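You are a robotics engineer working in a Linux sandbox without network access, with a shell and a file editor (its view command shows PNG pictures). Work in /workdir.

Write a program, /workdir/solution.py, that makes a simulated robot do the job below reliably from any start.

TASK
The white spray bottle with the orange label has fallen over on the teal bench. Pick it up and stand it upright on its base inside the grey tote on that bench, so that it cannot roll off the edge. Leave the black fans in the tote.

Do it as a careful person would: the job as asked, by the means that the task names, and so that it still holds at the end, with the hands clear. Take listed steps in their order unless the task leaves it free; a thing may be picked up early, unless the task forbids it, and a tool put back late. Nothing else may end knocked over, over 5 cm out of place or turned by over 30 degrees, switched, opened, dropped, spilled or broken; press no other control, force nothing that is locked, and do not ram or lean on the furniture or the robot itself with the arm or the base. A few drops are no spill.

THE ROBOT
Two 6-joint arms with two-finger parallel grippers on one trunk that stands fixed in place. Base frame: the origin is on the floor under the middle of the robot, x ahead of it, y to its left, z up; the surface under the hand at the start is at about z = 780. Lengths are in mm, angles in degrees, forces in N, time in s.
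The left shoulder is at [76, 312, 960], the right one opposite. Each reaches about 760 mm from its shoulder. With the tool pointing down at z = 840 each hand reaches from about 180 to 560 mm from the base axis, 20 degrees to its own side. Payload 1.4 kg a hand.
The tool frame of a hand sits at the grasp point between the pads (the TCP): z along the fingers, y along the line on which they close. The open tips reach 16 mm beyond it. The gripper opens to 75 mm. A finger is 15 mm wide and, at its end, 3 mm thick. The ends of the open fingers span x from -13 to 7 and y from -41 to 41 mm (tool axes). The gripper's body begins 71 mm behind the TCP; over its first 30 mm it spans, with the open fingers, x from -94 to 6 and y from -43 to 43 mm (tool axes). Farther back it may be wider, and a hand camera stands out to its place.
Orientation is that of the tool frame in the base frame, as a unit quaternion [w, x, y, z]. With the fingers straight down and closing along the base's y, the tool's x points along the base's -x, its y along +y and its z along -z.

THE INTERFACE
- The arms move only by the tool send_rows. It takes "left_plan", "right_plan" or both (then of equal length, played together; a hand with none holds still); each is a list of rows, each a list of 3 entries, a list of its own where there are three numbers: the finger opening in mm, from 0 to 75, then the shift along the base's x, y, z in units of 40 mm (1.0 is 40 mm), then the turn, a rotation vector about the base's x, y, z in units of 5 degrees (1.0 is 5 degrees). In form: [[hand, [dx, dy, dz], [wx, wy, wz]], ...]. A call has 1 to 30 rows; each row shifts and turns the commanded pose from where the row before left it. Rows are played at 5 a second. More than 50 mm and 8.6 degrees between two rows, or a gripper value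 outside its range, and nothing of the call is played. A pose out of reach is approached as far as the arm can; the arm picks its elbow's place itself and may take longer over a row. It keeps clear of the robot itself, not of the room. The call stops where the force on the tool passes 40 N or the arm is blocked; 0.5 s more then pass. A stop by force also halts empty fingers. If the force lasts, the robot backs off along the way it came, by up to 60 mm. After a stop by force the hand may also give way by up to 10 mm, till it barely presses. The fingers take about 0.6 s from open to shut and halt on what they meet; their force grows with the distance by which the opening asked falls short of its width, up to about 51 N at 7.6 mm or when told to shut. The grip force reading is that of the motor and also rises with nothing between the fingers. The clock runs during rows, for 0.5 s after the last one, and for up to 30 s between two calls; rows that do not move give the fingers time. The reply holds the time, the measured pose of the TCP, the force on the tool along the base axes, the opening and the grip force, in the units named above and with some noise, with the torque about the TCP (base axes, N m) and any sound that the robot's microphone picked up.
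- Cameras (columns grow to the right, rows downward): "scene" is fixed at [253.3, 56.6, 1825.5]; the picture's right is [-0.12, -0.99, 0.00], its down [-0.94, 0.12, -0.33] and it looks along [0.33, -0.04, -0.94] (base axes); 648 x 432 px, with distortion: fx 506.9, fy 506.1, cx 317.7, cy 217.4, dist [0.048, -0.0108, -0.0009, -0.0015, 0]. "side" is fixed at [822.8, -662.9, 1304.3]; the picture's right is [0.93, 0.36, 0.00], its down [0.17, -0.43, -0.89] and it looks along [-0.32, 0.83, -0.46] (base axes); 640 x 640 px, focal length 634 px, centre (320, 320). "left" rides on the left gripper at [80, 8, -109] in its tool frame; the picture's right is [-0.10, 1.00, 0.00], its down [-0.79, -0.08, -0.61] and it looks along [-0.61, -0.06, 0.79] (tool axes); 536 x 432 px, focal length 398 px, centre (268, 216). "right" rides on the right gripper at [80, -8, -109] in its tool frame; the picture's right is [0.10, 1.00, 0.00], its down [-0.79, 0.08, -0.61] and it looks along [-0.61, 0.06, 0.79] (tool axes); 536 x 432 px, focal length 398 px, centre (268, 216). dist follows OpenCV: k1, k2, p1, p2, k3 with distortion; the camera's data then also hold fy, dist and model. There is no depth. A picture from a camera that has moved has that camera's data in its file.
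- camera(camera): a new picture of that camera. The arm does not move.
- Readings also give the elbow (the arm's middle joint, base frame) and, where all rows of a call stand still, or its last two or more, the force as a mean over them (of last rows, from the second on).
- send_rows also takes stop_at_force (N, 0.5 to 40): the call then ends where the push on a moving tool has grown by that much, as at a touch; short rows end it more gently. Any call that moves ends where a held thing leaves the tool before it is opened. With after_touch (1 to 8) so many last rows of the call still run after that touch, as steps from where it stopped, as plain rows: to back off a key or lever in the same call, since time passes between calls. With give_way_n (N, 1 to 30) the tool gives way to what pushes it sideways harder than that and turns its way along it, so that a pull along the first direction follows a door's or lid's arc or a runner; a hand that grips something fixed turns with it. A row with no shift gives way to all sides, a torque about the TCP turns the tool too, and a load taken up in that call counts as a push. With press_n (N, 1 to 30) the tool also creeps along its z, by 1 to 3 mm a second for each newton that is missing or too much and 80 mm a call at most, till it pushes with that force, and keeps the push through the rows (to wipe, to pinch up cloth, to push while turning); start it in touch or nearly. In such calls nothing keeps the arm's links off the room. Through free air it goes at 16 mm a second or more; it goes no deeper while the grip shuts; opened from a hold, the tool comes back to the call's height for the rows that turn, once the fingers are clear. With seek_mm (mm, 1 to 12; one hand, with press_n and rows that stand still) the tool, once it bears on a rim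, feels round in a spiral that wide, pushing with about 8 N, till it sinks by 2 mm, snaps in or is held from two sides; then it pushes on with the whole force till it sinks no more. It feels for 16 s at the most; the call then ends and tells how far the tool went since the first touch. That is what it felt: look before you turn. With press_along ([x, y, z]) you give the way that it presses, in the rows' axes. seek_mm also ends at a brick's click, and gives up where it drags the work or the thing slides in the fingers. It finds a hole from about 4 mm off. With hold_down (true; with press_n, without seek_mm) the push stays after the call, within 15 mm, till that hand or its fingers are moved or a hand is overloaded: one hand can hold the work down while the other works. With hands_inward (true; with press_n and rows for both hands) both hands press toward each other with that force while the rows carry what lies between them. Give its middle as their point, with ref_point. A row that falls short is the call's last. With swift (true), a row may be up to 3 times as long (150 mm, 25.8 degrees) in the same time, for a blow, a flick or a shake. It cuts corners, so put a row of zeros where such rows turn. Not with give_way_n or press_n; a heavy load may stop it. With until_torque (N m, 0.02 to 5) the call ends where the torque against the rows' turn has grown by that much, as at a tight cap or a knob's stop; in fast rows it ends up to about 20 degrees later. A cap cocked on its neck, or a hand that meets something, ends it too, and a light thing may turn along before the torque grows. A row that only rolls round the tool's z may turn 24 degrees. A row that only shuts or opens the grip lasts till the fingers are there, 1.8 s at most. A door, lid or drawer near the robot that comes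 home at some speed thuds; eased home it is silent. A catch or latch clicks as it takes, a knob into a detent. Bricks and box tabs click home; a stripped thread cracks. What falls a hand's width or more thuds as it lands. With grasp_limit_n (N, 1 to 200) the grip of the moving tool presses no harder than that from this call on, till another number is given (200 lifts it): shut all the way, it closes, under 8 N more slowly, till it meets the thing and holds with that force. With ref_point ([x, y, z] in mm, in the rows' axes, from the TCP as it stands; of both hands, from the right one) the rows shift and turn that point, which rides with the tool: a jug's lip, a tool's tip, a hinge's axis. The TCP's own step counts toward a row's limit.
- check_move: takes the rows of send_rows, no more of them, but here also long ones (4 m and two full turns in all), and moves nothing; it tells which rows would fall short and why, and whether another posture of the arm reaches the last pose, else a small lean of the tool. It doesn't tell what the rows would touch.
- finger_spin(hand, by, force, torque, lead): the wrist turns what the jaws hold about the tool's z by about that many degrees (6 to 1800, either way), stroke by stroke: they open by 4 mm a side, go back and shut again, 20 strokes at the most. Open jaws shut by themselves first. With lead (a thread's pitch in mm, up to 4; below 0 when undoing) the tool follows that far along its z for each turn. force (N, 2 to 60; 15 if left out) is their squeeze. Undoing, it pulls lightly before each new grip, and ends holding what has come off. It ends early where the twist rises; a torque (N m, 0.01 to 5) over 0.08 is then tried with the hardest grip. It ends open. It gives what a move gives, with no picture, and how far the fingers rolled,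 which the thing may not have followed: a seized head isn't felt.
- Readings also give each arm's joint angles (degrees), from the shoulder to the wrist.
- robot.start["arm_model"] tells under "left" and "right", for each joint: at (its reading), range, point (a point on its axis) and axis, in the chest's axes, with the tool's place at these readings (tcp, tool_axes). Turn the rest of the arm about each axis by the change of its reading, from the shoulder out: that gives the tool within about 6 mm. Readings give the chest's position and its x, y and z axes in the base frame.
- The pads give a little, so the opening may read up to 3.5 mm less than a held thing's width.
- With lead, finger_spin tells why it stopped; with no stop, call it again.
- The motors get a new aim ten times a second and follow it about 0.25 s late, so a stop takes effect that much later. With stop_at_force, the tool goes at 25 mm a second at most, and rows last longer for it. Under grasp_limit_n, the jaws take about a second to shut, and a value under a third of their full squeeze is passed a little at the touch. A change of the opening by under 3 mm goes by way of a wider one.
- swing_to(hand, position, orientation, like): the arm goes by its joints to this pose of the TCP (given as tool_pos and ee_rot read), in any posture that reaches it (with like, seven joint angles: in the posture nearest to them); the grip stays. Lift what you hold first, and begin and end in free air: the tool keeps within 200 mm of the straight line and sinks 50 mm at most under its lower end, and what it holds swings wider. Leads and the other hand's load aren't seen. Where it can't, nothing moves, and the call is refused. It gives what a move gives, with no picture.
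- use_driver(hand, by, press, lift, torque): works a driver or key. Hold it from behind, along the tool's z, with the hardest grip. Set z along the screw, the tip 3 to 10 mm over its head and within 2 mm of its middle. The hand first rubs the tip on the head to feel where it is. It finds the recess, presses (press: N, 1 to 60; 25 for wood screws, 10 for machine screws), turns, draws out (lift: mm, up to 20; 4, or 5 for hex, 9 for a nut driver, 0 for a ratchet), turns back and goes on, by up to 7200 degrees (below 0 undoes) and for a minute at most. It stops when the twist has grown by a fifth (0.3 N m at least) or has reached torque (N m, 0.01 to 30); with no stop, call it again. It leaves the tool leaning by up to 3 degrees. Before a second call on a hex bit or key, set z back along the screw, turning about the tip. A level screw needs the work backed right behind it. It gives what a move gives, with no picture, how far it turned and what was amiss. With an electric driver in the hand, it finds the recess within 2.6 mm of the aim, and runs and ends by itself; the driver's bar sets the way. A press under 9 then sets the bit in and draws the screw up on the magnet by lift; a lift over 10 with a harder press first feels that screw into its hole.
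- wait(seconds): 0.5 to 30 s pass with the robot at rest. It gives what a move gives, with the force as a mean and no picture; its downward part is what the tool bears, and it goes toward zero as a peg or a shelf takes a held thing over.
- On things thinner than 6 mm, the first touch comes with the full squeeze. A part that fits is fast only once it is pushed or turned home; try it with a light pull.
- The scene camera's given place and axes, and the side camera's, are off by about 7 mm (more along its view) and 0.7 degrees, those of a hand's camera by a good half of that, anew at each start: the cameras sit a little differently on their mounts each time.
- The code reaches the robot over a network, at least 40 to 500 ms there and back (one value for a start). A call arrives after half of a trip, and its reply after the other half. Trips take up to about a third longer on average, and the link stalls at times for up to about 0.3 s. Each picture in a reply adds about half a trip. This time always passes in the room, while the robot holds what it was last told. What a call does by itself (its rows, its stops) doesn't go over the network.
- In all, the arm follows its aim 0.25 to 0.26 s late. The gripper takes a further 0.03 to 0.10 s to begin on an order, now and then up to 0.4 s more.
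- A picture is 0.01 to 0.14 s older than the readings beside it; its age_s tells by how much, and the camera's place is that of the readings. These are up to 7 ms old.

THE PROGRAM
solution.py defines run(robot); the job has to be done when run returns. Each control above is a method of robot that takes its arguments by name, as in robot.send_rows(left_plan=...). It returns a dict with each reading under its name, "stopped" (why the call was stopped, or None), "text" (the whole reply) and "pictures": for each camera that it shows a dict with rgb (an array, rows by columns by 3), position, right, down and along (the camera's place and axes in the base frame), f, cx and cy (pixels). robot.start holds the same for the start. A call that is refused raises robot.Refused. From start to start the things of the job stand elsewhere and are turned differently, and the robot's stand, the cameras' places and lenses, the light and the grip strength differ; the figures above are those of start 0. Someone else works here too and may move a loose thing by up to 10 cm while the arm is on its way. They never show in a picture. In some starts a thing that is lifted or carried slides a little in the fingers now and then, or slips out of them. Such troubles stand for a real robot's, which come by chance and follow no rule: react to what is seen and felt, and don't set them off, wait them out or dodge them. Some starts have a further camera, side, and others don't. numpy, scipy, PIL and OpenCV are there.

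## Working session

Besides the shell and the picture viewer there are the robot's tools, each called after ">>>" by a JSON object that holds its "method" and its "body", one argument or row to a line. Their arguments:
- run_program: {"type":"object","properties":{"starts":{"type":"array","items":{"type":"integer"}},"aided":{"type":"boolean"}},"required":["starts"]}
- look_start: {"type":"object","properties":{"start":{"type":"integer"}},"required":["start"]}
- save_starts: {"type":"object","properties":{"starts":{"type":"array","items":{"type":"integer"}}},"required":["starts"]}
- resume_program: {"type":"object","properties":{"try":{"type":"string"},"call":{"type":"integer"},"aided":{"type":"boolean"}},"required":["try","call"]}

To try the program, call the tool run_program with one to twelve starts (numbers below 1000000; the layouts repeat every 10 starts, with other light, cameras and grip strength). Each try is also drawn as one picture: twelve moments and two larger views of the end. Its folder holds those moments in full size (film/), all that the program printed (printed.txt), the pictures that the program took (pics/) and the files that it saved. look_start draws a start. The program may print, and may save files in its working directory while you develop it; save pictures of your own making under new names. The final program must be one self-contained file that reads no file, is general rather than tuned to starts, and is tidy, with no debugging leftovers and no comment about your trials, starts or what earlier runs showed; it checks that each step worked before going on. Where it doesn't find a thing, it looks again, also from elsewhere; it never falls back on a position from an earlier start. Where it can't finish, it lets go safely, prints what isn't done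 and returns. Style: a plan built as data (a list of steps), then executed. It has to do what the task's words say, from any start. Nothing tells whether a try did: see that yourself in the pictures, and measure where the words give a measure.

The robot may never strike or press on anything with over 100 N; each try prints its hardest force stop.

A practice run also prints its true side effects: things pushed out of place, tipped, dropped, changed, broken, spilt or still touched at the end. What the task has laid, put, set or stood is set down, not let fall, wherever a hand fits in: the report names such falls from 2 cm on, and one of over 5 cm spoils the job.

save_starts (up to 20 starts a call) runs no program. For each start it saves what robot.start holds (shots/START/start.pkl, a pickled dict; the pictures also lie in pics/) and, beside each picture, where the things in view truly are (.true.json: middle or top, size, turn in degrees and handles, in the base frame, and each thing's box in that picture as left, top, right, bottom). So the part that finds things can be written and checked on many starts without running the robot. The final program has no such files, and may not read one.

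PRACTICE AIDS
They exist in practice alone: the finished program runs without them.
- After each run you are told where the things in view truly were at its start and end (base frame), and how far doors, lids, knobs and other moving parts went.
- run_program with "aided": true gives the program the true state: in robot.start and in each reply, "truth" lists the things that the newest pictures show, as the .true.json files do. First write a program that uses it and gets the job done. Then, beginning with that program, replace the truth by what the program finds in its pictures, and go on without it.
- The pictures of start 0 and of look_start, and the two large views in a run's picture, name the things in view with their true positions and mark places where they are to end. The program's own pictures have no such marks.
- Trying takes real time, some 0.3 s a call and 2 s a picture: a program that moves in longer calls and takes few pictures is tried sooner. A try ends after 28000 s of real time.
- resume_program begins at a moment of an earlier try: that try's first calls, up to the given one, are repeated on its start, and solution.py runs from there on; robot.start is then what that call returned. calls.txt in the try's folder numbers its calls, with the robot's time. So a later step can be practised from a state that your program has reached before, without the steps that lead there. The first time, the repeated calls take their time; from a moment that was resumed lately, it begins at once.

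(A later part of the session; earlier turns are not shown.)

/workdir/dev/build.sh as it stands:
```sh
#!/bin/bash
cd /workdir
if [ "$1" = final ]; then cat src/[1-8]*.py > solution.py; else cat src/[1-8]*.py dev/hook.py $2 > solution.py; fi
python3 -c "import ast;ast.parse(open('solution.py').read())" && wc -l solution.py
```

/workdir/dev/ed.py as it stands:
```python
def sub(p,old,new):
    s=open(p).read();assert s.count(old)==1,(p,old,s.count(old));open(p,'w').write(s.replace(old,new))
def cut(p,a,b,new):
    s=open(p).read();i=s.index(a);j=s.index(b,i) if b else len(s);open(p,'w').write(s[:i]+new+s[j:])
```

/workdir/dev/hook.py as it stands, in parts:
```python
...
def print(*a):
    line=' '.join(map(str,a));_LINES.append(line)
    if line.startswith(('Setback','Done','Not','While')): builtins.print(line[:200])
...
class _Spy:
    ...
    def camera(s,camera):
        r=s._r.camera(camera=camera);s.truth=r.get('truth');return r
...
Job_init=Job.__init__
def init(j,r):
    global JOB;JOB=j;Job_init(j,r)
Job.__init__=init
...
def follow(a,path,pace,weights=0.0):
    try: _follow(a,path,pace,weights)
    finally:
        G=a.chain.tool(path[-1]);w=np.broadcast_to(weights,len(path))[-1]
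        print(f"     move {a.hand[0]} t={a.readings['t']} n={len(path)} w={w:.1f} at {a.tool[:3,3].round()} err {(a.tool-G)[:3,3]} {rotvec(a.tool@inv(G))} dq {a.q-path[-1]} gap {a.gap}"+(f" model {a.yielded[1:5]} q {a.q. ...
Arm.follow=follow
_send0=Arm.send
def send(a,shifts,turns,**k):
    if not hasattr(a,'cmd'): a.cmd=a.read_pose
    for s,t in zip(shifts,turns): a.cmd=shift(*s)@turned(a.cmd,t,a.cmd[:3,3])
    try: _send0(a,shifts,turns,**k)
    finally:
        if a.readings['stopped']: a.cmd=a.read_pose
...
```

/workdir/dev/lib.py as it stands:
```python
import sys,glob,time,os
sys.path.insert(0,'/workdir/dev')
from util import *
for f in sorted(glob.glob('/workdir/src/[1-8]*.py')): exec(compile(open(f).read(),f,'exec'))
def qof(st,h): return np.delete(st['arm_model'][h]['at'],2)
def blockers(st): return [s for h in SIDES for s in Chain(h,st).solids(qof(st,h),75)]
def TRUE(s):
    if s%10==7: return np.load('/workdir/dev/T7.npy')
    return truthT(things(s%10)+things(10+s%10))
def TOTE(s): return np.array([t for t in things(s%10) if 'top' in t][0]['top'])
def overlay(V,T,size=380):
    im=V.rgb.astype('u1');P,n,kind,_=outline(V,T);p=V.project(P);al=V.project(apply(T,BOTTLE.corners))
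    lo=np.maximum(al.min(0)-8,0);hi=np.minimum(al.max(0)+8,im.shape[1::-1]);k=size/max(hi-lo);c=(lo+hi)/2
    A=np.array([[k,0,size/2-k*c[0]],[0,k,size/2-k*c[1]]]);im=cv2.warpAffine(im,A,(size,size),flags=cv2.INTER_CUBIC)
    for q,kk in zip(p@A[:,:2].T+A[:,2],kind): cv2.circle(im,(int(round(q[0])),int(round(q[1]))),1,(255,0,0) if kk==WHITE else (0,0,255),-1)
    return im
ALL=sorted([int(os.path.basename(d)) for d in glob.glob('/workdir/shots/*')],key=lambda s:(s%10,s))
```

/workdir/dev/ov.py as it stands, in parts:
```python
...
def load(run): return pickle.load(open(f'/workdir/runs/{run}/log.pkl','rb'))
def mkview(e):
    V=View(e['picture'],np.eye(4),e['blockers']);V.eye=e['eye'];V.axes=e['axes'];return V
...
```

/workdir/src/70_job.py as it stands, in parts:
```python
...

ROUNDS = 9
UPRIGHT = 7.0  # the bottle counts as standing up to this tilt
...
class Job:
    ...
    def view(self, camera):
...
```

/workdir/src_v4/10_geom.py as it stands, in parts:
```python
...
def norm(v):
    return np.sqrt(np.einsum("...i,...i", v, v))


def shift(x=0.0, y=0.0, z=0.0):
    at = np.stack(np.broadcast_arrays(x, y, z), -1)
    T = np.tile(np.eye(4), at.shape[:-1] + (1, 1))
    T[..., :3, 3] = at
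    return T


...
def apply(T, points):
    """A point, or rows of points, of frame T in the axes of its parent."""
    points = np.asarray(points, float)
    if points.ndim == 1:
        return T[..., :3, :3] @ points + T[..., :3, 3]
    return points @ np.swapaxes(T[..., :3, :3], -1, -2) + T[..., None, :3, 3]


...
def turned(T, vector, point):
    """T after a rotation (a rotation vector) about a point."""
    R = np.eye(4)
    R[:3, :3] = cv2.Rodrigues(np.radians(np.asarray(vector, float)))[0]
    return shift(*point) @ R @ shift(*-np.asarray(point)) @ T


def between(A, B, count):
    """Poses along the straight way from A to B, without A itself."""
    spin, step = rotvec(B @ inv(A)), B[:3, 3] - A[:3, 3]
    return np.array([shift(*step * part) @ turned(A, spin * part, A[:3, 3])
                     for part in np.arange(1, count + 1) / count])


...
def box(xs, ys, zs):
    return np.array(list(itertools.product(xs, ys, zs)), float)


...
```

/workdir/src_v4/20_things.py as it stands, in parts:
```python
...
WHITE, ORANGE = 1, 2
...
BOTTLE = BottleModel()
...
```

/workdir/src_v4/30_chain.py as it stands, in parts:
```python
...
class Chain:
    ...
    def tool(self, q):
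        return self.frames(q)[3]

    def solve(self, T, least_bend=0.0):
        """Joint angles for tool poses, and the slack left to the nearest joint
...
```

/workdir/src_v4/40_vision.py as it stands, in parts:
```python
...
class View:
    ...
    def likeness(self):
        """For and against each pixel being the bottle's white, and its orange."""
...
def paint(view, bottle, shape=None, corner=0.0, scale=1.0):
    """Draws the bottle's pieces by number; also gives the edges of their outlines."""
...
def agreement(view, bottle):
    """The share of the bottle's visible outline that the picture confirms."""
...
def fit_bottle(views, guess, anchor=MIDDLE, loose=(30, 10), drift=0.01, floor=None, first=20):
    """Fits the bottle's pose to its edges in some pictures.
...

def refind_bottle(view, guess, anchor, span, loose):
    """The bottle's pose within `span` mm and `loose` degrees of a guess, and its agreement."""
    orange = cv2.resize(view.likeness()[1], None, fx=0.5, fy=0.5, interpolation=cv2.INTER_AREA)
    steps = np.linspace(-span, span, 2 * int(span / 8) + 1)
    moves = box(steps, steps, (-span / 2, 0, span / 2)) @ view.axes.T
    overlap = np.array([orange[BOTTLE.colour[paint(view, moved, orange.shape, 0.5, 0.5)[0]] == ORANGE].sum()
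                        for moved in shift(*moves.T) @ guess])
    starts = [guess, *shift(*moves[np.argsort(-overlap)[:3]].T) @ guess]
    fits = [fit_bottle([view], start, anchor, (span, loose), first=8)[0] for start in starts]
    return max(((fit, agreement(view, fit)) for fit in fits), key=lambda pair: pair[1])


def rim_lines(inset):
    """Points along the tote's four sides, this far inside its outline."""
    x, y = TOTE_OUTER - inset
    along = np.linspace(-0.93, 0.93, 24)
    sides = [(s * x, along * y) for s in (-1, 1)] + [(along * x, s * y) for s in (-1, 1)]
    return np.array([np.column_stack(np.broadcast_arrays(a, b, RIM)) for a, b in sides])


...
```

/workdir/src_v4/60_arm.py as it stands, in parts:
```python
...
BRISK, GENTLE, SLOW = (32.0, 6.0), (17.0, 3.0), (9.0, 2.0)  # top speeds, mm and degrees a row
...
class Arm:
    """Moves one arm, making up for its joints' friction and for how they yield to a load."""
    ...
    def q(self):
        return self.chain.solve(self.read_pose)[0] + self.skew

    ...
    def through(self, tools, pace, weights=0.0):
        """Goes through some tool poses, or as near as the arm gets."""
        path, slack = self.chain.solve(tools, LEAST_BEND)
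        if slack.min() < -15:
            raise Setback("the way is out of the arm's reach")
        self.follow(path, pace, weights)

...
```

```bash
cd /workdir; sed -n 26,130p runs/023_start57/dev.txt | grep -vE "^Step: (check that not|go near|look at)" | cut -c1-235
```

```text
   look True scene tote (array([624.,  57.]), 14.8, [[684.0, 65.0], [727.0, -50.0], [676.0, 190.0]]) bottle [520. 152. 807.] up [48. 17. 26.] yaw -71 | mid err [ -7. -15.   2.] 26s
   way 2.52 left seat [  0.   0. 198.] az 90 ang 65.0->92.5 end [507. 147. 784.] up [ 0. -0. 57.] yaw -72 top 807 lean 4 0s
     fingers (50,) gap 49.2 force 0.1 at [ 299.  464. 1146.]
     move l t=104.0 n=1 w=0.0 at [ 594.  176. 1014.] err [ 2.4 -3.   3.7] [-0.5 -0.9 -0.2] dq [ 0.1 -0.  -0.5 -0.5 -0.2  0.1] gap 49.2
     sight a=0.83 moved [-0.4 25.1 -8.4] [ 0.6  2.2 -1.8] tcp_b [  28.2 -157.3  157.9] z_b [ 0.5 55.  16.2] | err head [-7.  8. -6.] base [-11.  17.  -3.] rot [ 2.   1.3 -1.4] true tilt 63.8
Step: close in on it
     move l t=109.8 n=3 w=0.0 at [675. 228. 947.] err [ 2.7 -1.1  5. ] [-0.2 -0.9  0.4] dq [ 0.1  0.  -0.7 -0.2  0.4  0.4] gap 49.2
     sight a=0.86 moved [ 0.6 -3.1 -4. ] [0.3 0.7 1.1] tcp_b [ -2.  -58.6 202.9] z_b [ 1.2 51.3 25.5] | err head [ 2.  9. -2.] base [ 4.  7. -4.] rot [ 1.7 -0.1  1.5] true tilt 63.8
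     move l t=113.0 n=3 w=0.0 at [700. 229. 901.] err [ 1.1 -0.   4.4] [-0.2 -0.5 -0.1] dq [-0.1 -0.4  0.1 -0.3 -0.2 -0.1] gap 49.2
     sight a=0.98 moved [-0.9 -2.6 -0.5] [0.5 0.2 0.7] tcp_b [ -1.8  -4.9 201.9] z_b [ 1.2 51.7 24.7] | err head [5. 2. 1.] base [ 8.  3. -4.] rot [ 2.  -0.7  1. ] true tilt 63.8
     move l t=115.4 n=1 w=0.0 at [700. 223. 898.] err [ 0.8 -1.2  1.4] [-0.3 -0.2 -0.3] dq [-0.  -0.1 -0.1 -0.1 -0.4  0. ] gap 49.2
     sight a=0.98 moved [-1.3 -3.4  0. ] [ 0.2  0.2 -0.1] tcp_b [ -1.5  -1.8 200.2] z_b [ 0.5 51.9 24.4] | err head [ 5. -4.  1.] base [ 7. -2. -4.] rot [ 1.6 -0.7  0.2] true tilt 63.8
     skew [-3.2 -0.7  0.9] offs [[13.0, 11.0, -3.0], [13.0, 11.0, -3.0]] miss [2.  2.3 1.4]
Step: pinch it lightly
     fingers (0, 20.0) gap 29.6 force 16.4 at [700. 220. 894.]
     sight a=1.00 moved [0.1 3.3 0.3] [-0.1 -0.3  0.5] tcp_b [  3.7   1.1 196.6] z_b [ 0.7 52.1 23.9] | err head [ 7. -4.  2.] base [ 9. -2. -3.] rot [ 1.1 -1.1  0. ] true tilt 63.7
Step: tip it up
     move l t=129.0 n=15 w=0.0 at [516. 167. 976.] err [-2.6  6.  -4.3] [0.3 0.8 0.8] dq [-0.4 -0.3  0.7  0.7  0.4  0.3] gap 30.3
     sight a=0.91 moved [-2.3  2.4  5.4] [-1.5  4.1 -3.5] tcp_b [  3.1   0.1 192.7] z_b [-3.5 57.2  1.9] | err head [ 5. -1. -2.] base [ 8. -2. -2.] rot [ 0.2 -0.7  3.2] true tilt 5.8
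Step: check that it stands
     observe [496. 161. 780.] up [ 6.  0. 57.] yaw -78 skew [-2.2 -3.7  0.9] offs [[12.0, 6.0, -9.0], [-5.0, -5.0, -16.0]] fans 3 tote [632.  67.] | err head [  7. -10.  -6.] base [ 6. -7. -6.] rot [0.6 0.4 0.1] true tilt 5.8
     move l t=133.5 n=4 w=0.0 at [495. 157. 970.] err [-2.3 -0.6 -2.6] [-0.1  0.5 -0.3] dq [ 0.2 -0.3  0.5  0.7 -0.1  0.7] gap 30.3
     sight a=0.87 moved [-0.8 -0.4 -1.6] [ 0.7 -0.8 -1.4] tcp_b [  2.9   0.9 194.3] z_b [-4.9 57.1  0.8] | err head [  6. -11.  -8.] base [ 3. -7. -8.] rot [ 0.9  0.9 -1.4] true tilt 1.3
     observe [495. 164. 778.] up [-1. -0. 57.] yaw -78 skew [-3.  -2.4  0.7] offs [[10.0, 9.0, -7.0], [-9.0, -2.0, -17.0]] fans 3 tote [630.  66.] | err head [ 5. -7. -6.] base [ 4. -4. -6.] rot [ 0.6  0.3 -0.1] true tilt 1.3
Step: let go of it
     fingers (50,) gap 50.4 force 0.0 at [493. 159. 976.]
Step: take the hand away
     move l t=141.3 n=8 w=0.0 at [386. 128. 999.] err [-1.2  0.4  2.7] [-0.7 -0.2  0. ] dq [ 0.1 -0.9  0.1  0.7  0.2  0.6] gap 50.4
     move l t=156.0 n=3 w=0.0 at [ 306.  473. 1154.] err [-3.7 -2.2  6.2] [ 0.9 -1.   0.2] dq [ 0.1 -1.4  0.1 -0.1  0.4  0.1] gap 50.4
   look True scene tote (array([624.,  56.]), 14.9, [[684.0, 65.0], [674.0, 186.0], [727.0, -48.0]]) bottle [486. 156. 784.] up [-0. -0. 57.] yaw -78 | err head [ -5. -16.  -0.] base [ -5. -14.  -0.] rot [0.3 0.1 0.1] true tilt 0.4 11s
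   shove 0.22 pinched False hold [-166.  150.  872.] move [ 88.6 -39.3] -14.6 0s
     fingers (58.0,) gap 58.6 force 0.0 at [ 293.  472. 1148.]
     move l t=171.9 n=1 w=0.0 at [ 384.  190. 1077.] err [-0.6 -0.4  4.9] [-0.9 -1.1 -0.3] dq [-0.3 -0.9  0.3 -0.7 -0.7  0. ] gap 58.6
     sight a=0.89 moved [  3.8  29.2 -14.2] [3.  1.3 1.1] tcp_b [ -35.1 -103.3  304.1] z_b [ 26.1  38.  -34. ] | err head [ -0.  11. -14.] base [ -6.  25. -14.] rot [3.3 1.4 1.2] true tilt 0.4
Step: go to the tote's wall
     move l t=182.1 n=2 w=0.0 at [368. 152. 891.] err [ 1.1 -0.1 -1. ] [-0.2  0.1  0.1] dq [-0.3  0.3 -0.1 -0.2 -0.3  0.1] gap 58.6
Step: take hold of the wall
     move l t=185.5 n=3 w=0.0 at [435. 172. 868.] err [1.6 0.4 0.7] [-0.2 -0.7  0.4] dq [-0.1  0.3  0.1 -1.1  0.3  0. ] gap 58.6
Step: slide the tote
     move l t=191.1 n=7 w=0.0 at [501. 196. 864.] err [-60.4  -8.1  -3.6] [2.  1.4 6.7] dq [ 6.9 -7.4 11.   0.3 12.8  5.4] gap 58.6
Setback: the move was stopped in row 6 (left hand): the force on the tool passed its limit at 40 N (the readings are from after the stop); the commanded pose is now the measured one
     fingers (58.0,) gap 58.6 force 0.1 at [501. 196. 864.]
     move l t=195.4 n=3 w=0.0 at [429. 184. 890.] err [-3.5 -2.   0. ] [-0.4  0.2 -0.4] dq [ 0.4 -0.7  0.5  0.4 -0.3  0.4] gap 58.6
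     move l t=205.1 n=3 w=0.0 at [ 307.  474. 1153.] err [-2.9 -0.6  4.9] [ 0.6 -1.1 -0.3] dq [-0.5 -1.1  0.3 -0.4 -0.6 -0.5] gap 58.6
   look True scene tote (array([664.,  60.]), 8.1, [[728.0, 62.0], [752.0, -62.0], [732.0, 184.0]]) bottle [540. 176. 784.] up [-0. -0. 57.] yaw -84 | err head [ -5. -16.  -0.] base [ -5. -15.  -0.] rot [0.1 0.  0.5] true tilt 0.1 10s
   shove 0.21 pinched False hold [-166.  150.  872.] move [ 52.2 -29.1] -7.8 0s
     move l t=218.8 n=1 w=0.0 at [ 435.  200. 1071.] err [-1.2 -2.4 -0.6] [-0.4  0.2 -0.8] dq [-0.  -0.1  0.2 -0.  -0.9 -0.2] gap 58.6
     sight a=0.87 moved [  3.3  27.4 -14. ] [2.7 1.5 1.6] tcp_b [ -15.8 -109.9  298.5] z_b [ 18.9  41.1 -35.1] | err head [ -1.   9. -14.] base [ -7.  21. -14.] rot [2.8 1.5 2. ] true tilt 0.1
Step: go to the tote's wall
     move l t=225.1 n=2 w=0.0 at [415. 184. 892.] err [-4.1 -1.7 -0.4] [ 0.1 -0.1 -0.1] dq [ 0.8 -0.5  0.7 -0.   0.6  0.3] gap 58.6
Step: take hold of the wall
     move l t=228.7 n=3 w=0.0 at [487. 201. 864.] err [-0.6  3.4 -2.7] [-0.   0.1  0.5] dq [-0.4  0.3  0.4 -0.6  0.1  0.1] gap 58.6
Step: slide the tote
     move l t=232.0 n=7 w=0.0 at [528. 206. 860.] err [-34.1   5.6  -7.2] [2.3 2.8 3.3] dq [ 2.2 -4.2  5.9  2.   5.5  1.4] gap 58.6
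Setback: the move was stopped in row 13 (left hand): the force on the tool passed its limit at 40 N (the readings are from after the stop); the commanded pose is now the measured one
     fingers (58.0,) gap 58.6 force 0.1 at [528. 206. 860.]
     move l t=236.3 n=3 w=0.0 at [458. 201. 887.] err [-1.5  0.9 -1.2] [-0.2  0.   0.1] dq [-0.1 -0.1  0.5 -0.3 -0.1  0.2] gap 58.6
     move l t=245.3 n=3 w=0.0 at [ 310.  477. 1148.] err [0.4 2.6 0.5] [ 0.3 -0.1  0.2] dq [-0.3  0.2 -0.2 -0.3  0.1 -0.2] gap 58.6
   look True scene tote (array([684.,  60.]), 5.7, [[749.0, 57.0], [767.0, -65.0], [763.0, 185.0]]) bottle [566. 182. 784.] up [ 0.  0. 57.] yaw -87 | err head [ -6. -16.  -0.] base [ -6. -14.  -0.] rot [0.5 0.  0.1] true tilt 0.5 10s
   shove 0.20 pinched False hold [-166.  150.  872.] move [ 33.5 -26.1] -5.4 0s
     move l t=259.0 n=2 w=0.0 at [ 447.  210. 1055.] err [-1.   0.1  3.1] [-0.3 -0.7 -0.4] dq [-0.2 -0.7  0.4 -0.4 -0.7 -0.2] gap 58.6
     sight a=0.88 moved [  5.1  26.7 -17.2] [2.5 1.4 2.8] tcp_b [ -17.6 -125.4  284.9] z_b [ 17.9  47.7 -26.2] | err head [  1.   9. -17.] base [ -6.  22. -17.] rot [3.  1.5 2.9] true tilt 0.5
Step: go to the tote's wall
     move l t=264.5 n=1 w=0.0 at [443. 194. 889.] err [-2.  -0.2 -0.9] [-0.  -0.2 -0.5] dq [ 0.  -0.2  0.8 -0.9 -0.3 -0.3] gap 58.6
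Step: take hold of the wall
     move l t=268.2 n=3 w=0.0 at [511. 203. 865.] err [-1.8  0.3  0.2] [-0.2 -0.5  0.2] dq [ 0.1 -0.2  0.8 -1.1  0.2  0.2] gap 58.6
Step: slide the tote
     move l t=270.8 n=7 w=0.0 at [536. 201. 866.] err [-26.    4.7   1. ] [1.2 0.7 2.9] dq [ 1.7 -4.1  5.5 -0.1  4.5  1.2] gap 58.6
Setback: the move was stopped in row 9 (left hand): the force on the tool passed its limit at 40 N (the readings are from after the stop); the commanded pose is now the measured one
     fingers (58.0,) gap 58.6 force 0.1 at [536. 201. 866.]
     move l t=275.1 n=3 w=0.0 at [465. 196. 894.] err [-1.5 -1.8  2.3] [-0.3 -0.1 -0.4] dq [ 0.2 -0.7  0.1  0.4 -0.3  0.2] gap 58.6
     move l t=282.9 n=2 w=0.0 at [ 306.  473. 1156.] err [-3.3 -2.1  8.4] [ 0.6 -1.3  0.3] dq [-0.1 -1.1 -0.7  0.3 -0.   0.4] gap 58.6
   look True scene tote (array([690.,  59.]), 4.5, [[754.0, 57.0], [770.0, -68.0], [766.0, 178.0]]) bottle [573. 182. 784.] up [ 0.  0. 57.] yaw -88 | err head [ -6. -15.  -0.] base [ -6. -15.  -0.] rot [ 0.   0.  -0.3] true tilt 0.0 9
Done: the bottle stands upright in the tote.
```

```bash
cd /workdir; sed -n 1,26p runs/023_start57/dev.txt | cut -c1-235; grep -h -A1 "slide the tote" runs/02[12]_start*/dev.txt | grep move | cut -c1-200; ls runs/023_start57/film; cat dev/ov.py
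```

```text
   look True scene tote (array([702.,  36.]), 0.3, [[757.0, 35.0], [770.0, -88.0], [771.0, 152.0]]) bottle [628. 155. 806.] up [50.  5. 27.] yaw -84 | mid err [ -8. -15.   2.] 24s
     move l t=18.7 n=1 w=0.0 at [ 308.  476. 1149.] err [-1.3  1.   1.6] [ 0.7 -0.2  0.3] dq [ 0.  -0.5  0.2 -0.3  0.6 -0.1] gap 74.7
     move r t=23.6 n=1 w=0.0 at [ 308. -474. 1149.] err [-1.1  0.8  0.9] [ 0.4 -0.1 -0.2] dq [-0.2 -0.  -0.3  0.5 -0.3  0.2] gap 75.1
   look True scene tote (array([702.,  36.]), 0.3, [[757.0, 35.0], [770.0, -88.0], [771.0, 152.0]]) bottle [628. 155. 806.] up [50.  5. 27.] yaw -84 | mid err [ -8. -15.   2.] 47s
   shove 3.40 pinched True hold [-58. 192. 883.] move [-81.6   4.8] 16.0 3s
Step: go near the bottle
     fingers (58.0,) gap 57.9 force 0.1 at [ 309.  476. 1151.]
     move l t=49.1 n=1 w=0.0 at [646. 199. 987.] err [-1.8 -0.5 -2.9] [ 0.2  0.5 -0.1] dq [ 0.1 -0.   0.3  0.3  0.  -0.1] gap 57.9
Step: check that nothing has moved
Step: look at the bottle closely
     sight a=0.91 moved [  6.4  23.8 -20.3] [-0.7  3.3 -1.3] tcp_b [ -13.7 -165.5   97.2] z_b [11.9 46.7 31. ] | err head [ -1.   8. -18.] base [ -5.  13. -12.] rot [ 1.7  1.9 -0.5] true tilt 63.3
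Step: go to the tote's wall
     move l t=53.4 n=1 w=0.0 at [645. 262. 959.] err [-0.   1.3 -3. ] [0.2 0.1 0.3] dq [-0.   0.2  0.2 -0.3  0.3 -0.1] gap 57.9
Step: check that nothing has moved
Step: take hold of the wall
     move l t=57.1 n=3 w=0.0 at [666. 261. 887.] err [0.4 0.1 5.1] [-0.1 -0.8  0.2] dq [ 0.  -0.6  0.4 -0.6  0.2  0.1] gap 57.9
     move l t=58.5 n=1 w=0.0 at [664. 261. 879.] err [-1.4  0.5 -3.8] [ 0.2  0.4 -0.1] dq [-0.   0.2  0.3 -0.1  0.  -0.2] gap 57.9
     move l t=59.9 n=1 w=0.0 at [665. 261. 881.] err [-0.6  0.1 -1.6] [ 0.   0.6 -0. ] dq [-0.   0.2 -0.3  0.7 -0.   0. ] gap 57.9
     fingers (0,) gap 12.0 force 58.8 at [664. 250. 882.]
Step: slide the tote
     move l t=69.6 n=7 w=0.0 at [536. 247. 883.] err [2.7 4.6 0.4] [ 1.1 -0.5  0. ] dq [-0.4  0.4  0.  -1.2  0.3 -1.3] gap 11.9
Step: leave the wall
     fingers (58.0,) gap 57.6 force 0.1 at [530. 246. 880.]
     move l t=74.5 n=3 w=0.0 at [511. 241. 964.] err [-1.7  0.8  3.7] [-0.2 -0.3  0.5] dq [ 0.1 -0.7  0.1  0.5  0.4  0.5] gap 57.6
     move l t=80.4 n=2 w=0.0 at [ 306.  474. 1152.] err [-3.6 -0.4  4.3] [ 0.8 -0.6  0.9] dq [ 0.  -1.   0.2 -0.2  0.8  0.5] gap 57.6
   look True scene tote (array([624.,  57.]), 14.8, [[684.0, 65.0], [727.0, -50.0], [676.0, 190.0]]) bottle [520. 152. 807.] up [48. 17. 26.] yaw -71 | mid err [ -7. -15.   2.] 26s
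     move l t=79.7 n=7 w=0.0 at [540. 235. 882.] err [ 6.   1.7 -0.5] [ 0.7 -0.7 -0.9] dq [-0.5  1.  -0.4 -1.7 -0.7 -1.6] gap 12.0
     move r t=455.0 n=7 w=0.0 at [ 521. -139.  883.] err [ 2.4  4.6 -4.3] [ 1.1 -0.3  0.9] dq [-0.1  1.   0.1 -1.7 -1.3  0.2] gap 11.8
     move l t=82.6 n=7 w=0.0 at [558. 235. 884.] err [6.6 0.1 0.2] [ 1.2 -1.1 -1.3] dq [-0.2  1.  -0.3 -2.4 -0.4 -2.2] gap 11.7
     move l t=204.1 n=7 w=0.0 at [539. 191. 867.] err [-9.1 -0.3 -1.1] [1.5 1.  1.6] dq [ 1.3 -1.1  0.9  1.7  3.1  0.3] gap 58.4
     move l t=62.9 n=7 w=0.0 at [531. 232. 878.] err [2.  2.4 1.5] [ 0.3 -0.7  0.3] dq [-0.2  0.1  0.1 -0.9  0.3 -0.3] gap 11.9
     move l t=172.9 n=7 w=0.0 at [535. 189. 860.] err [-12.3   3.4  -5.1] [2.  2.1 1. ] dq [ 0.8 -1.3  1.3  2.5  2.2 -0.3] gap 57.9
     move l t=208.2 n=7 w=0.0 at [536. 180. 862.] err [-9.6  2.7 -1.7] [1.6 1.6 0.7] dq [ 0.6 -1.4  0.9  2.4  1.6 -0.3] gap 57.9
     move l t=242.6 n=7 w=0.0 at [537. 179. 861.] err [-8.8  1.8 -1. ] [1.  1.4 0.6] dq [ 0.5 -1.4  0.9  2.2  1.3  0.1] gap 57.8
     move l t=278.3 n=7 w=0.0 at [538. 180. 860.] err [-8.7  2.9 -2.6] [1.3 1.7 0.5] dq [ 0.4 -1.2  0.8  2.3  1.1 -0.2] gap 57.9
     move l t=61.0 n=7 w=0.0 at [540. 209. 886.] err [ 4.1 -1.8  2.7] [-0.9 -1.3  0.2] dq [-0.   0.2 -0.1 -1.4 -0.1  0.6] gap 12.0
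     move l t=224.6 n=7 w=0.0 at [549. 182. 868.] err [-10.6  -4.4  -1.8] [ 1.1  1.5 -0.1] dq [ 1.3 -1.3  1.   2.1  1.3 -0. ] gap 57.8
     move l t=63.8 n=7 w=0.0 at [519. 229. 882.] err [ 0.7 -0.1  0.1] [ 0.  -0.3 -0.2] dq [-0.   0.1  0.2 -0.7 -0.1 -0.2] gap 12.0
     move l t=167.6 n=7 w=0.0 at [524. 205. 862.] err [-12.4   7.5  -6.3] [2.2 2.2 1.8] dq [ 0.5 -1.2  1.4  2.5  2.7 -0.2] gap 57.8
     move l t=202.9 n=7 w=0.0 at [523. 192. 860.] err [-9.8  3.  -2.3] [1.5 1.2 0.9] dq [ 0.7 -1.3  1.3  1.5  1.8 -0.2] gap 57.7
     move l t=237.1 n=7 w=0.0 at [524. 187. 863.] err [-8.1  1.7 -1.5] [0.8 0.9 0.5] dq [ 0.5 -1.1  1.2  1.   1.  -0. ] gap 57.7
     move l t=271.7 n=7 w=0.0 at [523. 188. 858.] err [-8.5  2.2 -3.5] [1.1 1.4 0.5] dq [ 0.5 -0.9  1.   1.6  1.1 -0.1] gap 57.7
     move l t=306.4 n=7 w=0.0 at [524. 186. 859.] err [-8.2  1.8 -2.9] [1.3 1.1 0.7] dq [ 0.7 -0.9  1.   1.3  1.6 -0.1] gap 57.7
     move l t=340.4 n=7 w=0.0 at [524. 187. 860.] err [-7.4  1.5 -2. ] [0.8 0.9 0.7] dq [ 0.6 -0.9  1.   1.   1.4  0.2] gap 57.7
00_0s.png
01_42s.png
02_54s.png
03_81s.png
04_104s.png
05_130s.png
06_156s.png
07_182s.png
08_205s.png
09_241s.png
10_260s.png
11_283s.png
from lib import *
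import pickle
def load(run): return pickle.load(open(f'/workdir/runs/{run}/log.pkl','rb'))
def mkview(e):
    V=View(e['picture'],np.eye(4),e['blockers']);V.eye=e['eye'];V.axes=e['axes'];return V
def full(V,T,k=.62):
    im=V.rgb.astype('u1').copy()
    if T is not None:
        P,n,kind,_=outline(V,T)
        for q,kk in zip(V.project(P),kind): cv2.circle(im,(int(round(q[0])),int(round(q[1]))),1,(255,0,0) if kk==WHITE else (0,0,255),-1)
    return cv2.resize(im,(int(536*k),int(432*k)),interpolation=cv2.INTER_AREA)
if __name__=='__main__':
    ims=[]
    for a in sys.argv[1:]:
        run,ids=a.split(':');L=load(run)
        if ids=='': print([(i,e['camera'][:2],e['step'][:7],round(e.get('share',-1),2)) for i,e in enumerate(L) if e['camera'] in SIDES]);continue
        for i in ids.split(','):
            e=L[int(i)];V=mkview(e);T=e.get('fit',e['guess'])
            ims.append(full(V,T) if e['camera'] in SIDES else cv2.resize(overlay(V,T,332),(332,267)))
    if ims: save('/tmp/m.png',grid(ims,3))
```

View /workdir/runs/023_start57/film.png

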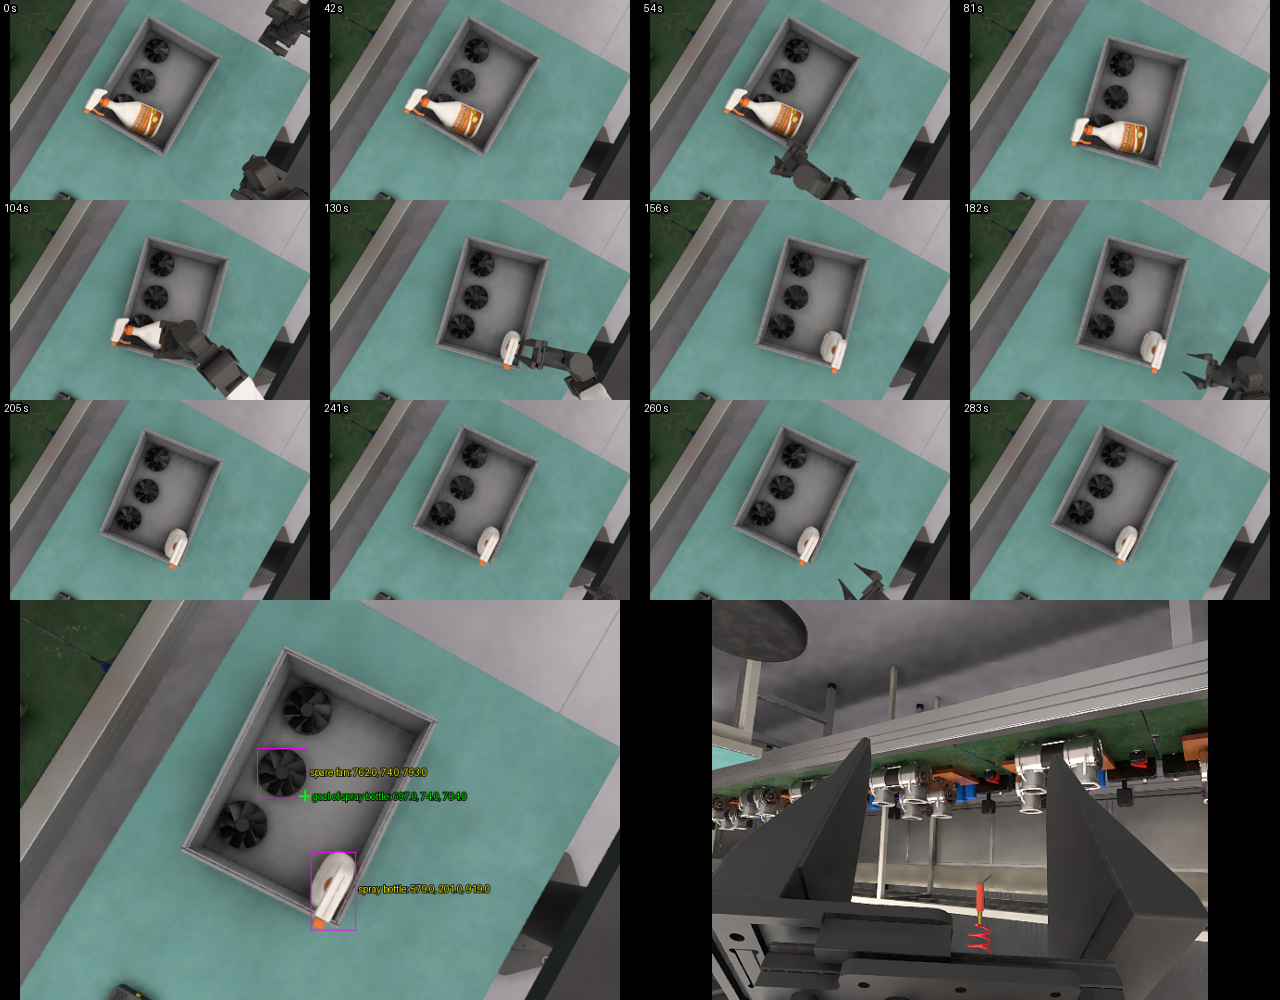

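```bash
cd /workdir; grep -nE " (18[0-9]|19[0-9])\.[0-9] s" runs/023_start57/calls.txt; cat > /tmp/exp.py <<'E'

def run(robot):
    a=Arm(robot,'left');a.opening=58.0
    T0=a.tool;builtins.print('q',a.q,'at',T0[:3,3],T0[:3,2])
    def rep(tag):
        r=a.readings;builtins.print(tag,'at',a.tool[:3,3],'F',r['left_wrist_force'],'T',r['left_ft_torque'],'q',a.q,'lag',a.lag() if hasattr(a,'cmd') else '',r['stopped'])
    rep('start')
    robot.camera(camera='left');robot.camera(camera='side')
    goal=shift(126,32,0)@turned(T0,[0,0,-14.6],T0[:3,3])
    for i,T in enumerate(between(T0,goal,12)):
        try: a.through(T[None],SLOW)
        except Setback as e: rep(f'{i} STOP');break
        rep(f'{i} goal {T[:3,3]}')
        if i in (3,6): robot.camera(camera='left');robot.camera(camera='side')
    robot.camera(camera='left');robot.camera(camera='side');robot.camera(camera='scene')
E
dev/build.sh dev /tmp/exp.py
```

```text
55:55 182.1 s send_rows
56:56 182.4 s camera
57:57 185.5 s send_rows
58:58 189.2 s send_rows
59:59 191.1 s send_rows
60:60 192.7 s send_rows
61:61 195.4 s send_rows
1762 solution.py
```

>>> {"method": "resume_program", "body": {
  "try": "runs/023_start57",
  "call": 57,
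  "aided": true
}}

```text
start 57: the program ran to its end; ended at 208 s after 21 calls; force stops 0; side effects: side tote is still touched; picture: runs/024_start57/film.png
truly, at the start (base frame, mm): spray bottle middle [754.0, 185.0, 868.0], turned -85.0 degrees; grey fan tote 3 top [708.0, 50.0, 784.0], turned 0.0 degrees; spare fan middle [765.0, 51.0, 793.0], turned 46.0 degrees
truly, at the end (base frame, mm): spray bottle middle [599.0, 205.0, 919.0], turned -90.0 degrees; grey fan tote 3 top [712.0, 75.0, 784.0], turned 2.0 degrees; spare fan middle [776.0, 70.0, 793.0], turned 45.0 degrees; spray bottle trigger middle [599.0, 242.0, 1009.0], turned to -0.0 degrees (shut 0.0, open 20.0); grey fan tote 3 middle [712.0, 75.0, 840.0], turned 92.0 degrees; spare fan middle [794.0, 193.0, 793.0], turned 95.0 degrees; spare fan middle [789.0, -61.0, 793.0], turned 26.0 degrees
truly, parts that move: spray bottle trigger turns from 0 (shut) to 20 (open) degrees: -0 at the start, -0 to -0 on the way, -0 at the end
q [ 33.6  12.8 142.5 -28.  135.8  25.3] at [429.5 182.  864.5] [ 0.9  0.3 -0.4]
start at [429.5 182.  864.5] F [-3.1, 1.9, 1.5] T [0.04, 0.05, 0.05] q [ 33.6  12.8 142.5 -28.  135.8  25.3] lag  None
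0 goal [440.  184.7 864.5] at [441.2 181.8 865. ] F [-8.0, -0.4, 4.2] T [0.05, -0.09, 0.25] q [ 32.   14.2 141.5 -30.6 133.2  21.9] lag [ 0.5 -0.3  0.3  0.1  0.2] None
1 goal [450.5 187.3 864.5] at [447.2 185.  864.3] F [-13.1, -1.0, 6.2] T [0.07, -0.16, 0.37] q [ 30.7  14.8 140.7 -30.8 131.5  20.5] lag [ 1.3 -0.9  0.5  1.6  1. ] None
2 goal [461.  190.  864.5] at [459.9 189.6 863.6] F [-12.2, -0.9, 6.1] T [0.05, -0.13, 0.11] q [ 28.1  15.9 139.7 -32.7 127.8  17.9] lag [ 1.  -1.1  0.6  1.9  0.4] None
3 goal [471.5 192.7 864.5] at [467.1 191.9 862.1] F [-15.4, -1.4, 6.4] T [0.11, -0.24, 0.34] q [ 26.9  17.  138.9 -33.5 126.   16.5] lag [ 1.4 -1.4  1.1  2.1  1.1] None
4 goal [482.  195.3 864.5] at [479.9 194.4 860.9] F [-15.3, -1.1, 6.9] T [-0.04, -0.23, 0.12] q [ 25.1  18.8 137.1 -34.6 123.5  14.3] lag [ 1.3 -1.   1.1  1.9  1.2] None
5 goal [492.5 198.  864.5] at [489.9 197.1 860.1] F [-11.0, -1.9, 5.8] T [-0.03, 0.16, 0.34] q [ 23.5  19.9 135.5 -34.8 120.8  12.7] lag [ 1.2 -1.1  1.1  2.3  0.8] None
6 goal [503.  200.7 864.5] at [499.7 199.8 860. ] F [-17.9, -0.5, 6.4] T [-0.06, -0.33, 0.19] q [ 22.1  21.  133.8 -34.5 118.7  11.4] lag [ 1.3 -1.2  1.   2.9  1.2] None
7 goal [513.5 203.3 864.5] at [510.7 202.9 860. ] F [-15.6, -0.3, 6.6] T [-0.03, -0.29, 0.14] q [ 20.4  22.3 132.4 -35.7 116.1   9.8] lag [ 1.1 -1.1  1.3  1.9  0.9] None
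8 goal [524.  206.  864.5] at [523.8 206.1 859.7] F [-13.5, 0.2, 5.0] T [-0.07, -0.25, 0.1] q [ 18.7  23.9 130.1 -35.6 113.2   8.5] lag [ 0.8 -0.8  1.1  2.   0.3] None
9 goal [534.5 208.7 864.5] at [533.3 208.9 859.8] F [-15.0, 0.2, 5.5] T [-0.03, -0.31, 0.18] q [ 17.5  25.  128.2 -35.  111.3   7.4] lag [ 0.9 -1.   1.1  2.4  0.5] None
10 goal [545.  211.3 864.5] at [544.7 212.3 860.1] F [-15.8, -0.7, 6.5] T [0.13, -0.2, 0.32] q [ 15.9  26.3 126.  -34.5 108.6   6.1] lag [ 0.6 -1.   0.9  2.6 -0.1] None
11 goal [555.5 214.  864.5] at [554.8 214.5 860.6] F [-15.6, -0.3, 6.2] T [-0.11, -0.3, -0.01] q [ 14.9  27.6 123.9 -34.3 107.    5.1] lag [ 0.9 -1.   1.   2.4  0.3] None
```

```bash
cd /workdir; cat > /tmp/exp.py <<'E'

def run(robot):
    r=robot.start;builtins.print(r['text'][:900])
    a=Arm(robot,'left');a.opening=58.0
    robot.camera(camera='left');robot.camera(camera='side');robot.camera(camera='scene')
E
dev/build.sh dev /tmp/exp.py
```

```text
1752 solution.py
```

>>> {"method": "resume_program", "body": {
  "try": "runs/023_start57",
  "call": 59,
  "aided": true
}}

```text
start 57: the program ran to its end; ended at 191 s after 3 calls; force stops 0; side effects: side tote is still touched; picture: runs/025_start57/film.png
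truly, at the start (base frame, mm): spray bottle middle [754.0, 185.0, 868.0], turned -85.0 degrees; grey fan tote 3 top [708.0, 50.0, 784.0], turned 0.0 degrees; spare fan middle [765.0, 51.0, 793.0], turned 46.0 degrees
truly, at the end (base frame, mm): spray bottle middle [597.0, 205.0, 919.0], turned -90.0 degrees; grey fan tote 3 top [710.0, 75.0, 784.0], turned 2.0 degrees; spare fan middle [774.0, 72.0, 793.0], turned 46.0 degrees; spray bottle trigger middle [596.0, 242.0, 1009.0], turned to -0.0 degrees (shut 0.0, open 20.0); grey fan tote 3 middle [710.0, 75.0, 840.0], turned 92.0 degrees; spare fan middle [792.0, 197.0, 793.0], turned 96.0 degrees; spare fan middle [789.0, -59.0, 793.0], turned 27.0 degrees
truly, parts that move: spray bottle trigger turns from 0 (shut) to 20 (open) degrees: -0 at the start, -0 to -0 on the way, -0 at the end
t: 189.3
left_tool_pos: [550.7, 216.3, 856.8]
left_ee_rot: [0.512, -0.004, 0.858, 0.037]
left_wrist_force: [-14.1, 0.0, 7.9]
left_ft_torque: [0.18, -0.06, 0.33]
left_finger_gap: 58.2
left_grasp_force: 0.0
left_joint angles: [14.7, 27.3, 0.0, 123.3, -31.0, 106.7, 5.4]
left_elbow: [197.1, 265.6, 1194.4]
right_tool_pos: [307.4, -473.9, 1152.7]
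right_ee_rot: [0.33, 0.284, 0.894, -0.102]
right_wrist_force: [0.6, -0.3, 0.2]
right_ft_torque: [-0.02, -0.01, -0.05]
right_finger_gap: 75.1
right_grasp_force: 0.0
right_joint angles: [-35.2, -10.3, 0.0, 79.2, 70.6, 89.8, 0.1]
right_elbow: [37.3, -284.5, 1219.9]
left joints allow a turn about the tool's z of: [120.0, -110.0]
chest position: [-0.4, -0.1, 959.9]
chest axes: [[1.0, 0.0, 0.0005], [0.0, 1.0, 0.0001], [-0.0005, -0.0001, 1.0]]
```

```bash
cd /workdir; grep -E "w=8.0|way |Setback" runs/023_start56/dev.txt | cut -c1-235; for s in 50 51 52 53 54 55; do grep -A1 "carry it over" runs/023_start$s/dev.txt | grep move | cut -c1-235; done; cd dev; python3 ov.py 023_start54:
```

```text
   way 0.59 left seat [ -2.   0. 253.] az 0 ang 260.0->132.5 end [513. 197. 780.] up [ 0.  0. 57.] yaw -5 top 839 lean 6 2s
   way 1.08 left seat [ -2.   0. 253.] az 0 ang 90.0->90.0 end [722. 172. 784.] up [ 0.  0. 57.] yaw -60 top 945 lean 10 5s
     move l t=114.0 n=9 w=8.0 at [ 499.  200. 1061.] err [-3.6 -1.8 -0.2] [-0.2  1.2 -1. ] dq [ 0.  -0.3 -0.3  1.7 -0.9  0. ] gap 24.0 model [2.5 2.2 6.  0. ] q [ -7.  10. 120. -39.  21.  -0.]
     move l t=119.0 n=8 w=8.0 at [ 504.  202. 1197.] err [1.2 0.6 1.3] [-0.4  0.1  0.4] dq [-0.1  0.1  0.  -0.9  0.3  1. ] gap 24.0 model [ 2.4  2.3  6.  -0. ] q [ -7.   4.  96. -11.  22.   2.]
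   way 0.66 left seat [ -2.   0. 253.] az 0 ang 90.0->90.0 end [720. 189. 784.] up [ 0.  0. 57.] yaw -60 top 945 lean 10 0s
     move l t=126.1 n=8 w=8.0 at [ 677.  199. 1140.] err [  2.2  -0.8 -51.6] [-0.8 10.9 -1.4] dq [-0.1  2.3  1.4  6.9 -1.5  0.3] gap 24.0 model [ 2.3  1.4  6.9 -1.5] q [-5. 48. 46. -7. 24.  5.]
Setback: the move was stopped in row 23 (left hand): the arm was blocked; the commanded pose is now the measured one
   way 1.24 left seat [ -2.   0. 249.] az 0 ang 90.0->90.0 end [722. 172. 784.] up [ 0.  0. 57.] yaw -60 top 945 lean 10 2s
     move l t=195.0 n=9 w=8.0 at [ 498.  195. 1058.] err [-0.7 -0.2  1.6] [-0.2  0.2 -0.4] dq [-0.1 -0.  -0.2  0.1 -0.4  0.4] gap 23.8 model [2.4 2.2 6.1 0.1] q [ -7.  10. 122. -41.  21.  -0.]
     move l t=200.1 n=8 w=8.0 at [ 500.  194. 1190.] err [ 0.7 -1.3 -1.6] [-0.2  0.4  0. ] dq [ 0.2  0.2  0.2 -0.3  0.2  0.4] gap 23.8 model [2.4 2.3 6.  0.1] q [ -6.   4.  97. -10.  22.   0.]
   way 0.63 left seat [ -2.   0. 249.] az 0 ang 90.0->90.0 end [719. 183. 784.] up [ 0.  0. 57.] yaw -60 top 945 lean 10 0s
     move l t=206.7 n=8 w=8.0 at [ 673.  195. 1191.] err [-2.   0.7  4.2] [ 0.2 -0.4 -0.2] dq [-0.1 -0.3 -0.4  0.4 -0.3 -0.2] gap 23.8 model [ 3.7  2.6  7.9 -1.5] q [ -4.  45.  46. -14.  26.   4.]
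     move l t=212.5 n=8 w=8.0 at [ 714.  186. 1063.] err [-1.  -0.3  0.9] [ 0.3 -0.2 -0.1] dq [ 0.  -0.4  0.5  0.3 -0.  -0.6] gap 23.8 model [3.8 2.4 6.6 0.3] q [-3. 59. 41. -7. 27. -2.]
     move l t=64.6 n=8 w=8.0 at [ 665.  109. 1189.] err [-2.   0.4  0.6] [-0.  -0.   0.1] dq [ 0.1 -0.7  1.1 -0.6  0.2 -0.1] gap 23.7 model [3.8 2.6 8.2 1.7] q [ 31.  47.  43. -15. 151.  -5.]
     move l t=233.0 n=8 w=8.0 at [ 628.  141. 1197.] err [-3.  -0.4  4.8] [-0.2 -0.2 -0.2] dq [-0.  -0.6  0.1 -0.1 -0.3  0.3] gap 23.9 model [3.5 2.6 8.3 0.9] q [  2.  36.  47.  15.  33. -12.]
     move l t=257.8 n=8 w=8.0 at [ 647.  171. 1185.] err [-2.2 -1.2  2.7] [ 0.1 -0.7 -0.2] dq [ 0.1 -1.   1.4 -1.1 -0.  -0.2] gap 23.8 model [3.6 2.6 8.5 0.9] q [ -1.  40.  43.  14.  29. -15.]
     move l t=65.5 n=8 w=8.0 at [ 620.   48. 1192.] err [-2.8 -0.1  4.1] [-0.2  0.1 -0.5] dq [-0.  -0.2 -0.4  0.1 -0.5  0.6] gap 23.5 model [ 3.6  2.5  7.8 -1.1] q [ 10.  44.  46. -10.  24.   2.]
     move l t=182.8 n=8 w=8.0 at [ 642.  293. 1197.] err [-1.2 -0.5  5.9] [-0.  -0.5 -0.2] dq [ 0.1 -0.3 -0.5  0.1 -0.1 -0.2] gap 23.9 model [ 3.4  2.5  8.2 -1.1] q [ 14.  34.  50.  16. 147.  13.]
     move l t=79.9 n=8 w=8.0 at [ 473.  140. 1079.] err [ 0.2 -2.2 -2.2] [ 0.5  0.6 -0.4] dq [ 0.2  0.5 -0.4  0.4 -0.1 -0.3] gap 23.8 model [ 2.5  2.3  5.8 -3.4] q [ 38.   6.  97.  24. 146.  32.]
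     move r t=166.8 n=8 w=8.0 at [ 666. -207. 1193.] err [-3.1  1.7  6. ] [-0.1 -0.4  0.6] dq [ 0.1 -0.3 -0.7  0.5 -0.5  0.1] gap 23.8 model [ 3.6  2.6  7.9 -1.4] q [ -6.  42.  49. -14.  26.   3.]
[(3, 'le', 'locate', 0.86), (4, 'le', 'locate', 0.7), (5, 'le', 'locate', 0.86), (6, 'le', 'pinch', 0.77), (9, 'le', 'locate', 0.28), (12, 'le', 'locate', 0.76), (13, 'le', 'locate', 0.75), (14, 'le', 'locate', 0.85), (15, 'le', 'locate', 0.86), (16, 'le', 'pinch', 0.8), (17, 'le', 'tip_up', 0.97), (20, 'le', 'steady', 0.95), (25, 'le', 'locate', 0.85), (26, 'le', 'locate', 0.93), (27, 'le', 'locate', 0.85), (28, 'le', 'locate', 0.8), (29, 'le', 'pinch', 0.85), (30, 'le', 'lift', 0.88), (31, 'le', 'lift', 0.87), (34, 'le', 'carry_o', 0.89), (37, 'le', 'lower', 0.89), (38, 'le', 'lower', 0.91)]
```

```bash
cd /workdir/dev; python3 ov.py 023_start54:3,9,12,4,13,6
```

```text
(no output)
```

View /tmp/m.png

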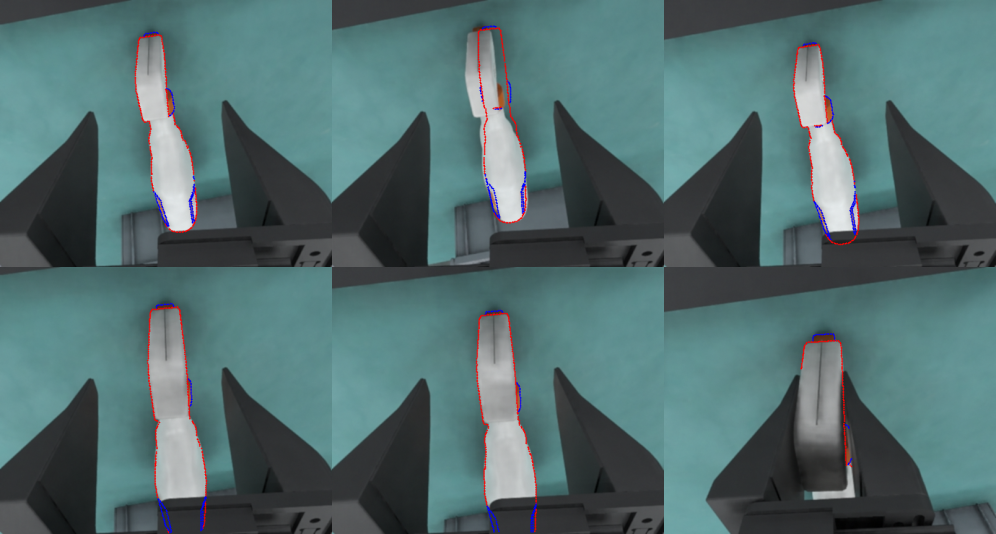

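```bash
cd /workdir; python3 - <<'E'
exec(open('dev/ed.py').read())
p='src/40_vision.py'
cut(p,"def refind_bottle","def rim_lines",'''def refind_bottle(view, guess, anchor, span, loose):
    """The bottle's pose within `span` mm and `loose` degrees of a guess, and its agreement."""
    white, orange = (cv2.resize(m, None, fx=0.5, fy=0.5, interpolation=cv2.INTER_AREA) for m in view.likeness())
    steps = np.linspace(-span, span, 2 * int(span / 8) + 1)
    tries = shift(*(box(steps, steps, (-span / 2, 0, span / 2)) @ view.axes.T).T) @ guess
    drawings = (BOTTLE.colour[paint(view, bottle, white.shape, 0.5, 0.5)[0]] for bottle in tries)
    by_white, by_orange = np.array([(white[d == WHITE].sum(), orange[d == ORANGE].sum()) for d in drawings]).T
    best = {*np.argsort(-by_orange)[:3], *np.argsort(-by_white - by_orange)[:2]}
    fits = [fit_bottle([view], start, anchor, (span, loose), first=8)[0] for start in (guess, *tries[sorted(best)])]
    return max(((fit, agreement(view, fit)) for fit in fits), key=lambda pair: pair[1])


''')
E
cat > dev/t15.py <<'E'
from ov import *
for run in sys.argv[1:]:
    L=load(run);out=[];t=time.time();n=0
    for i,e in enumerate(L):
        if 'share' not in e: continue
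        B,a=refind_bottle(mkview(e),e['guess'],e['seat'],e['span'],e['loose']);n+=1
        d=norm(apply(B,e['seat'])-apply(e['fit'],e['seat']))
        if d>1.5 or abs(a-e['share'])>0.03: out.append((i,e['step'],round(e['share'],2),round(a,2),round(d,1)))
    print(run,n,round((time.time()-t)/n,2),out)
E
cd dev; python3 t15.py 023_start54 023_start51 023_start57 022_start27 & python3 t15.py 023_start52 023_start55 023_start56 023_start50; wait
```

```text
023_start52 26 0.34 []
023_start55 18 0.3 []
023_start56 20 0.34 []
023_start50 10 0.32 []
023_start54 22 0.39 [(9, 'locate', 0.28, 0.86, np.float64(18.0))]
023_start51 24 0.34 []
023_start57 11 0.59 []
022_start27 14 0.43 []
```

```bash
cd /workdir; python3 - <<'E'
exec(open('dev/ed.py').read())
sub('src/70_job.py',"ROUNDS = 9","ROUNDS = 14")
sub('dev/hook.py',"""    try: _send0(a,shifts,turns,**k)
""","""    a.qc=a.chain.solve(a.cmd)[0]
    try: _send0(a,shifts,turns,**k)
""")
sub('dev/hook.py',"""q {a.q.round()}" if w""","""q {a.q.round()} lag {(path[-1]-a.skew-a.qc)[1:5]}" if w""")
sub('dev/hook.py',"""    global JOB;JOB=j;Job_init(j,r)""","""    global JOB;JOB=j;Job_init(j,r);builtins.print('cams',j.fixed)""")
E
dev/build.sh dev; for d in shots/*; do [ -e $d/pics/000_side.png ] || echo -n "noside:$(basename $d) "; done
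```

```text
1748 solution.py
```

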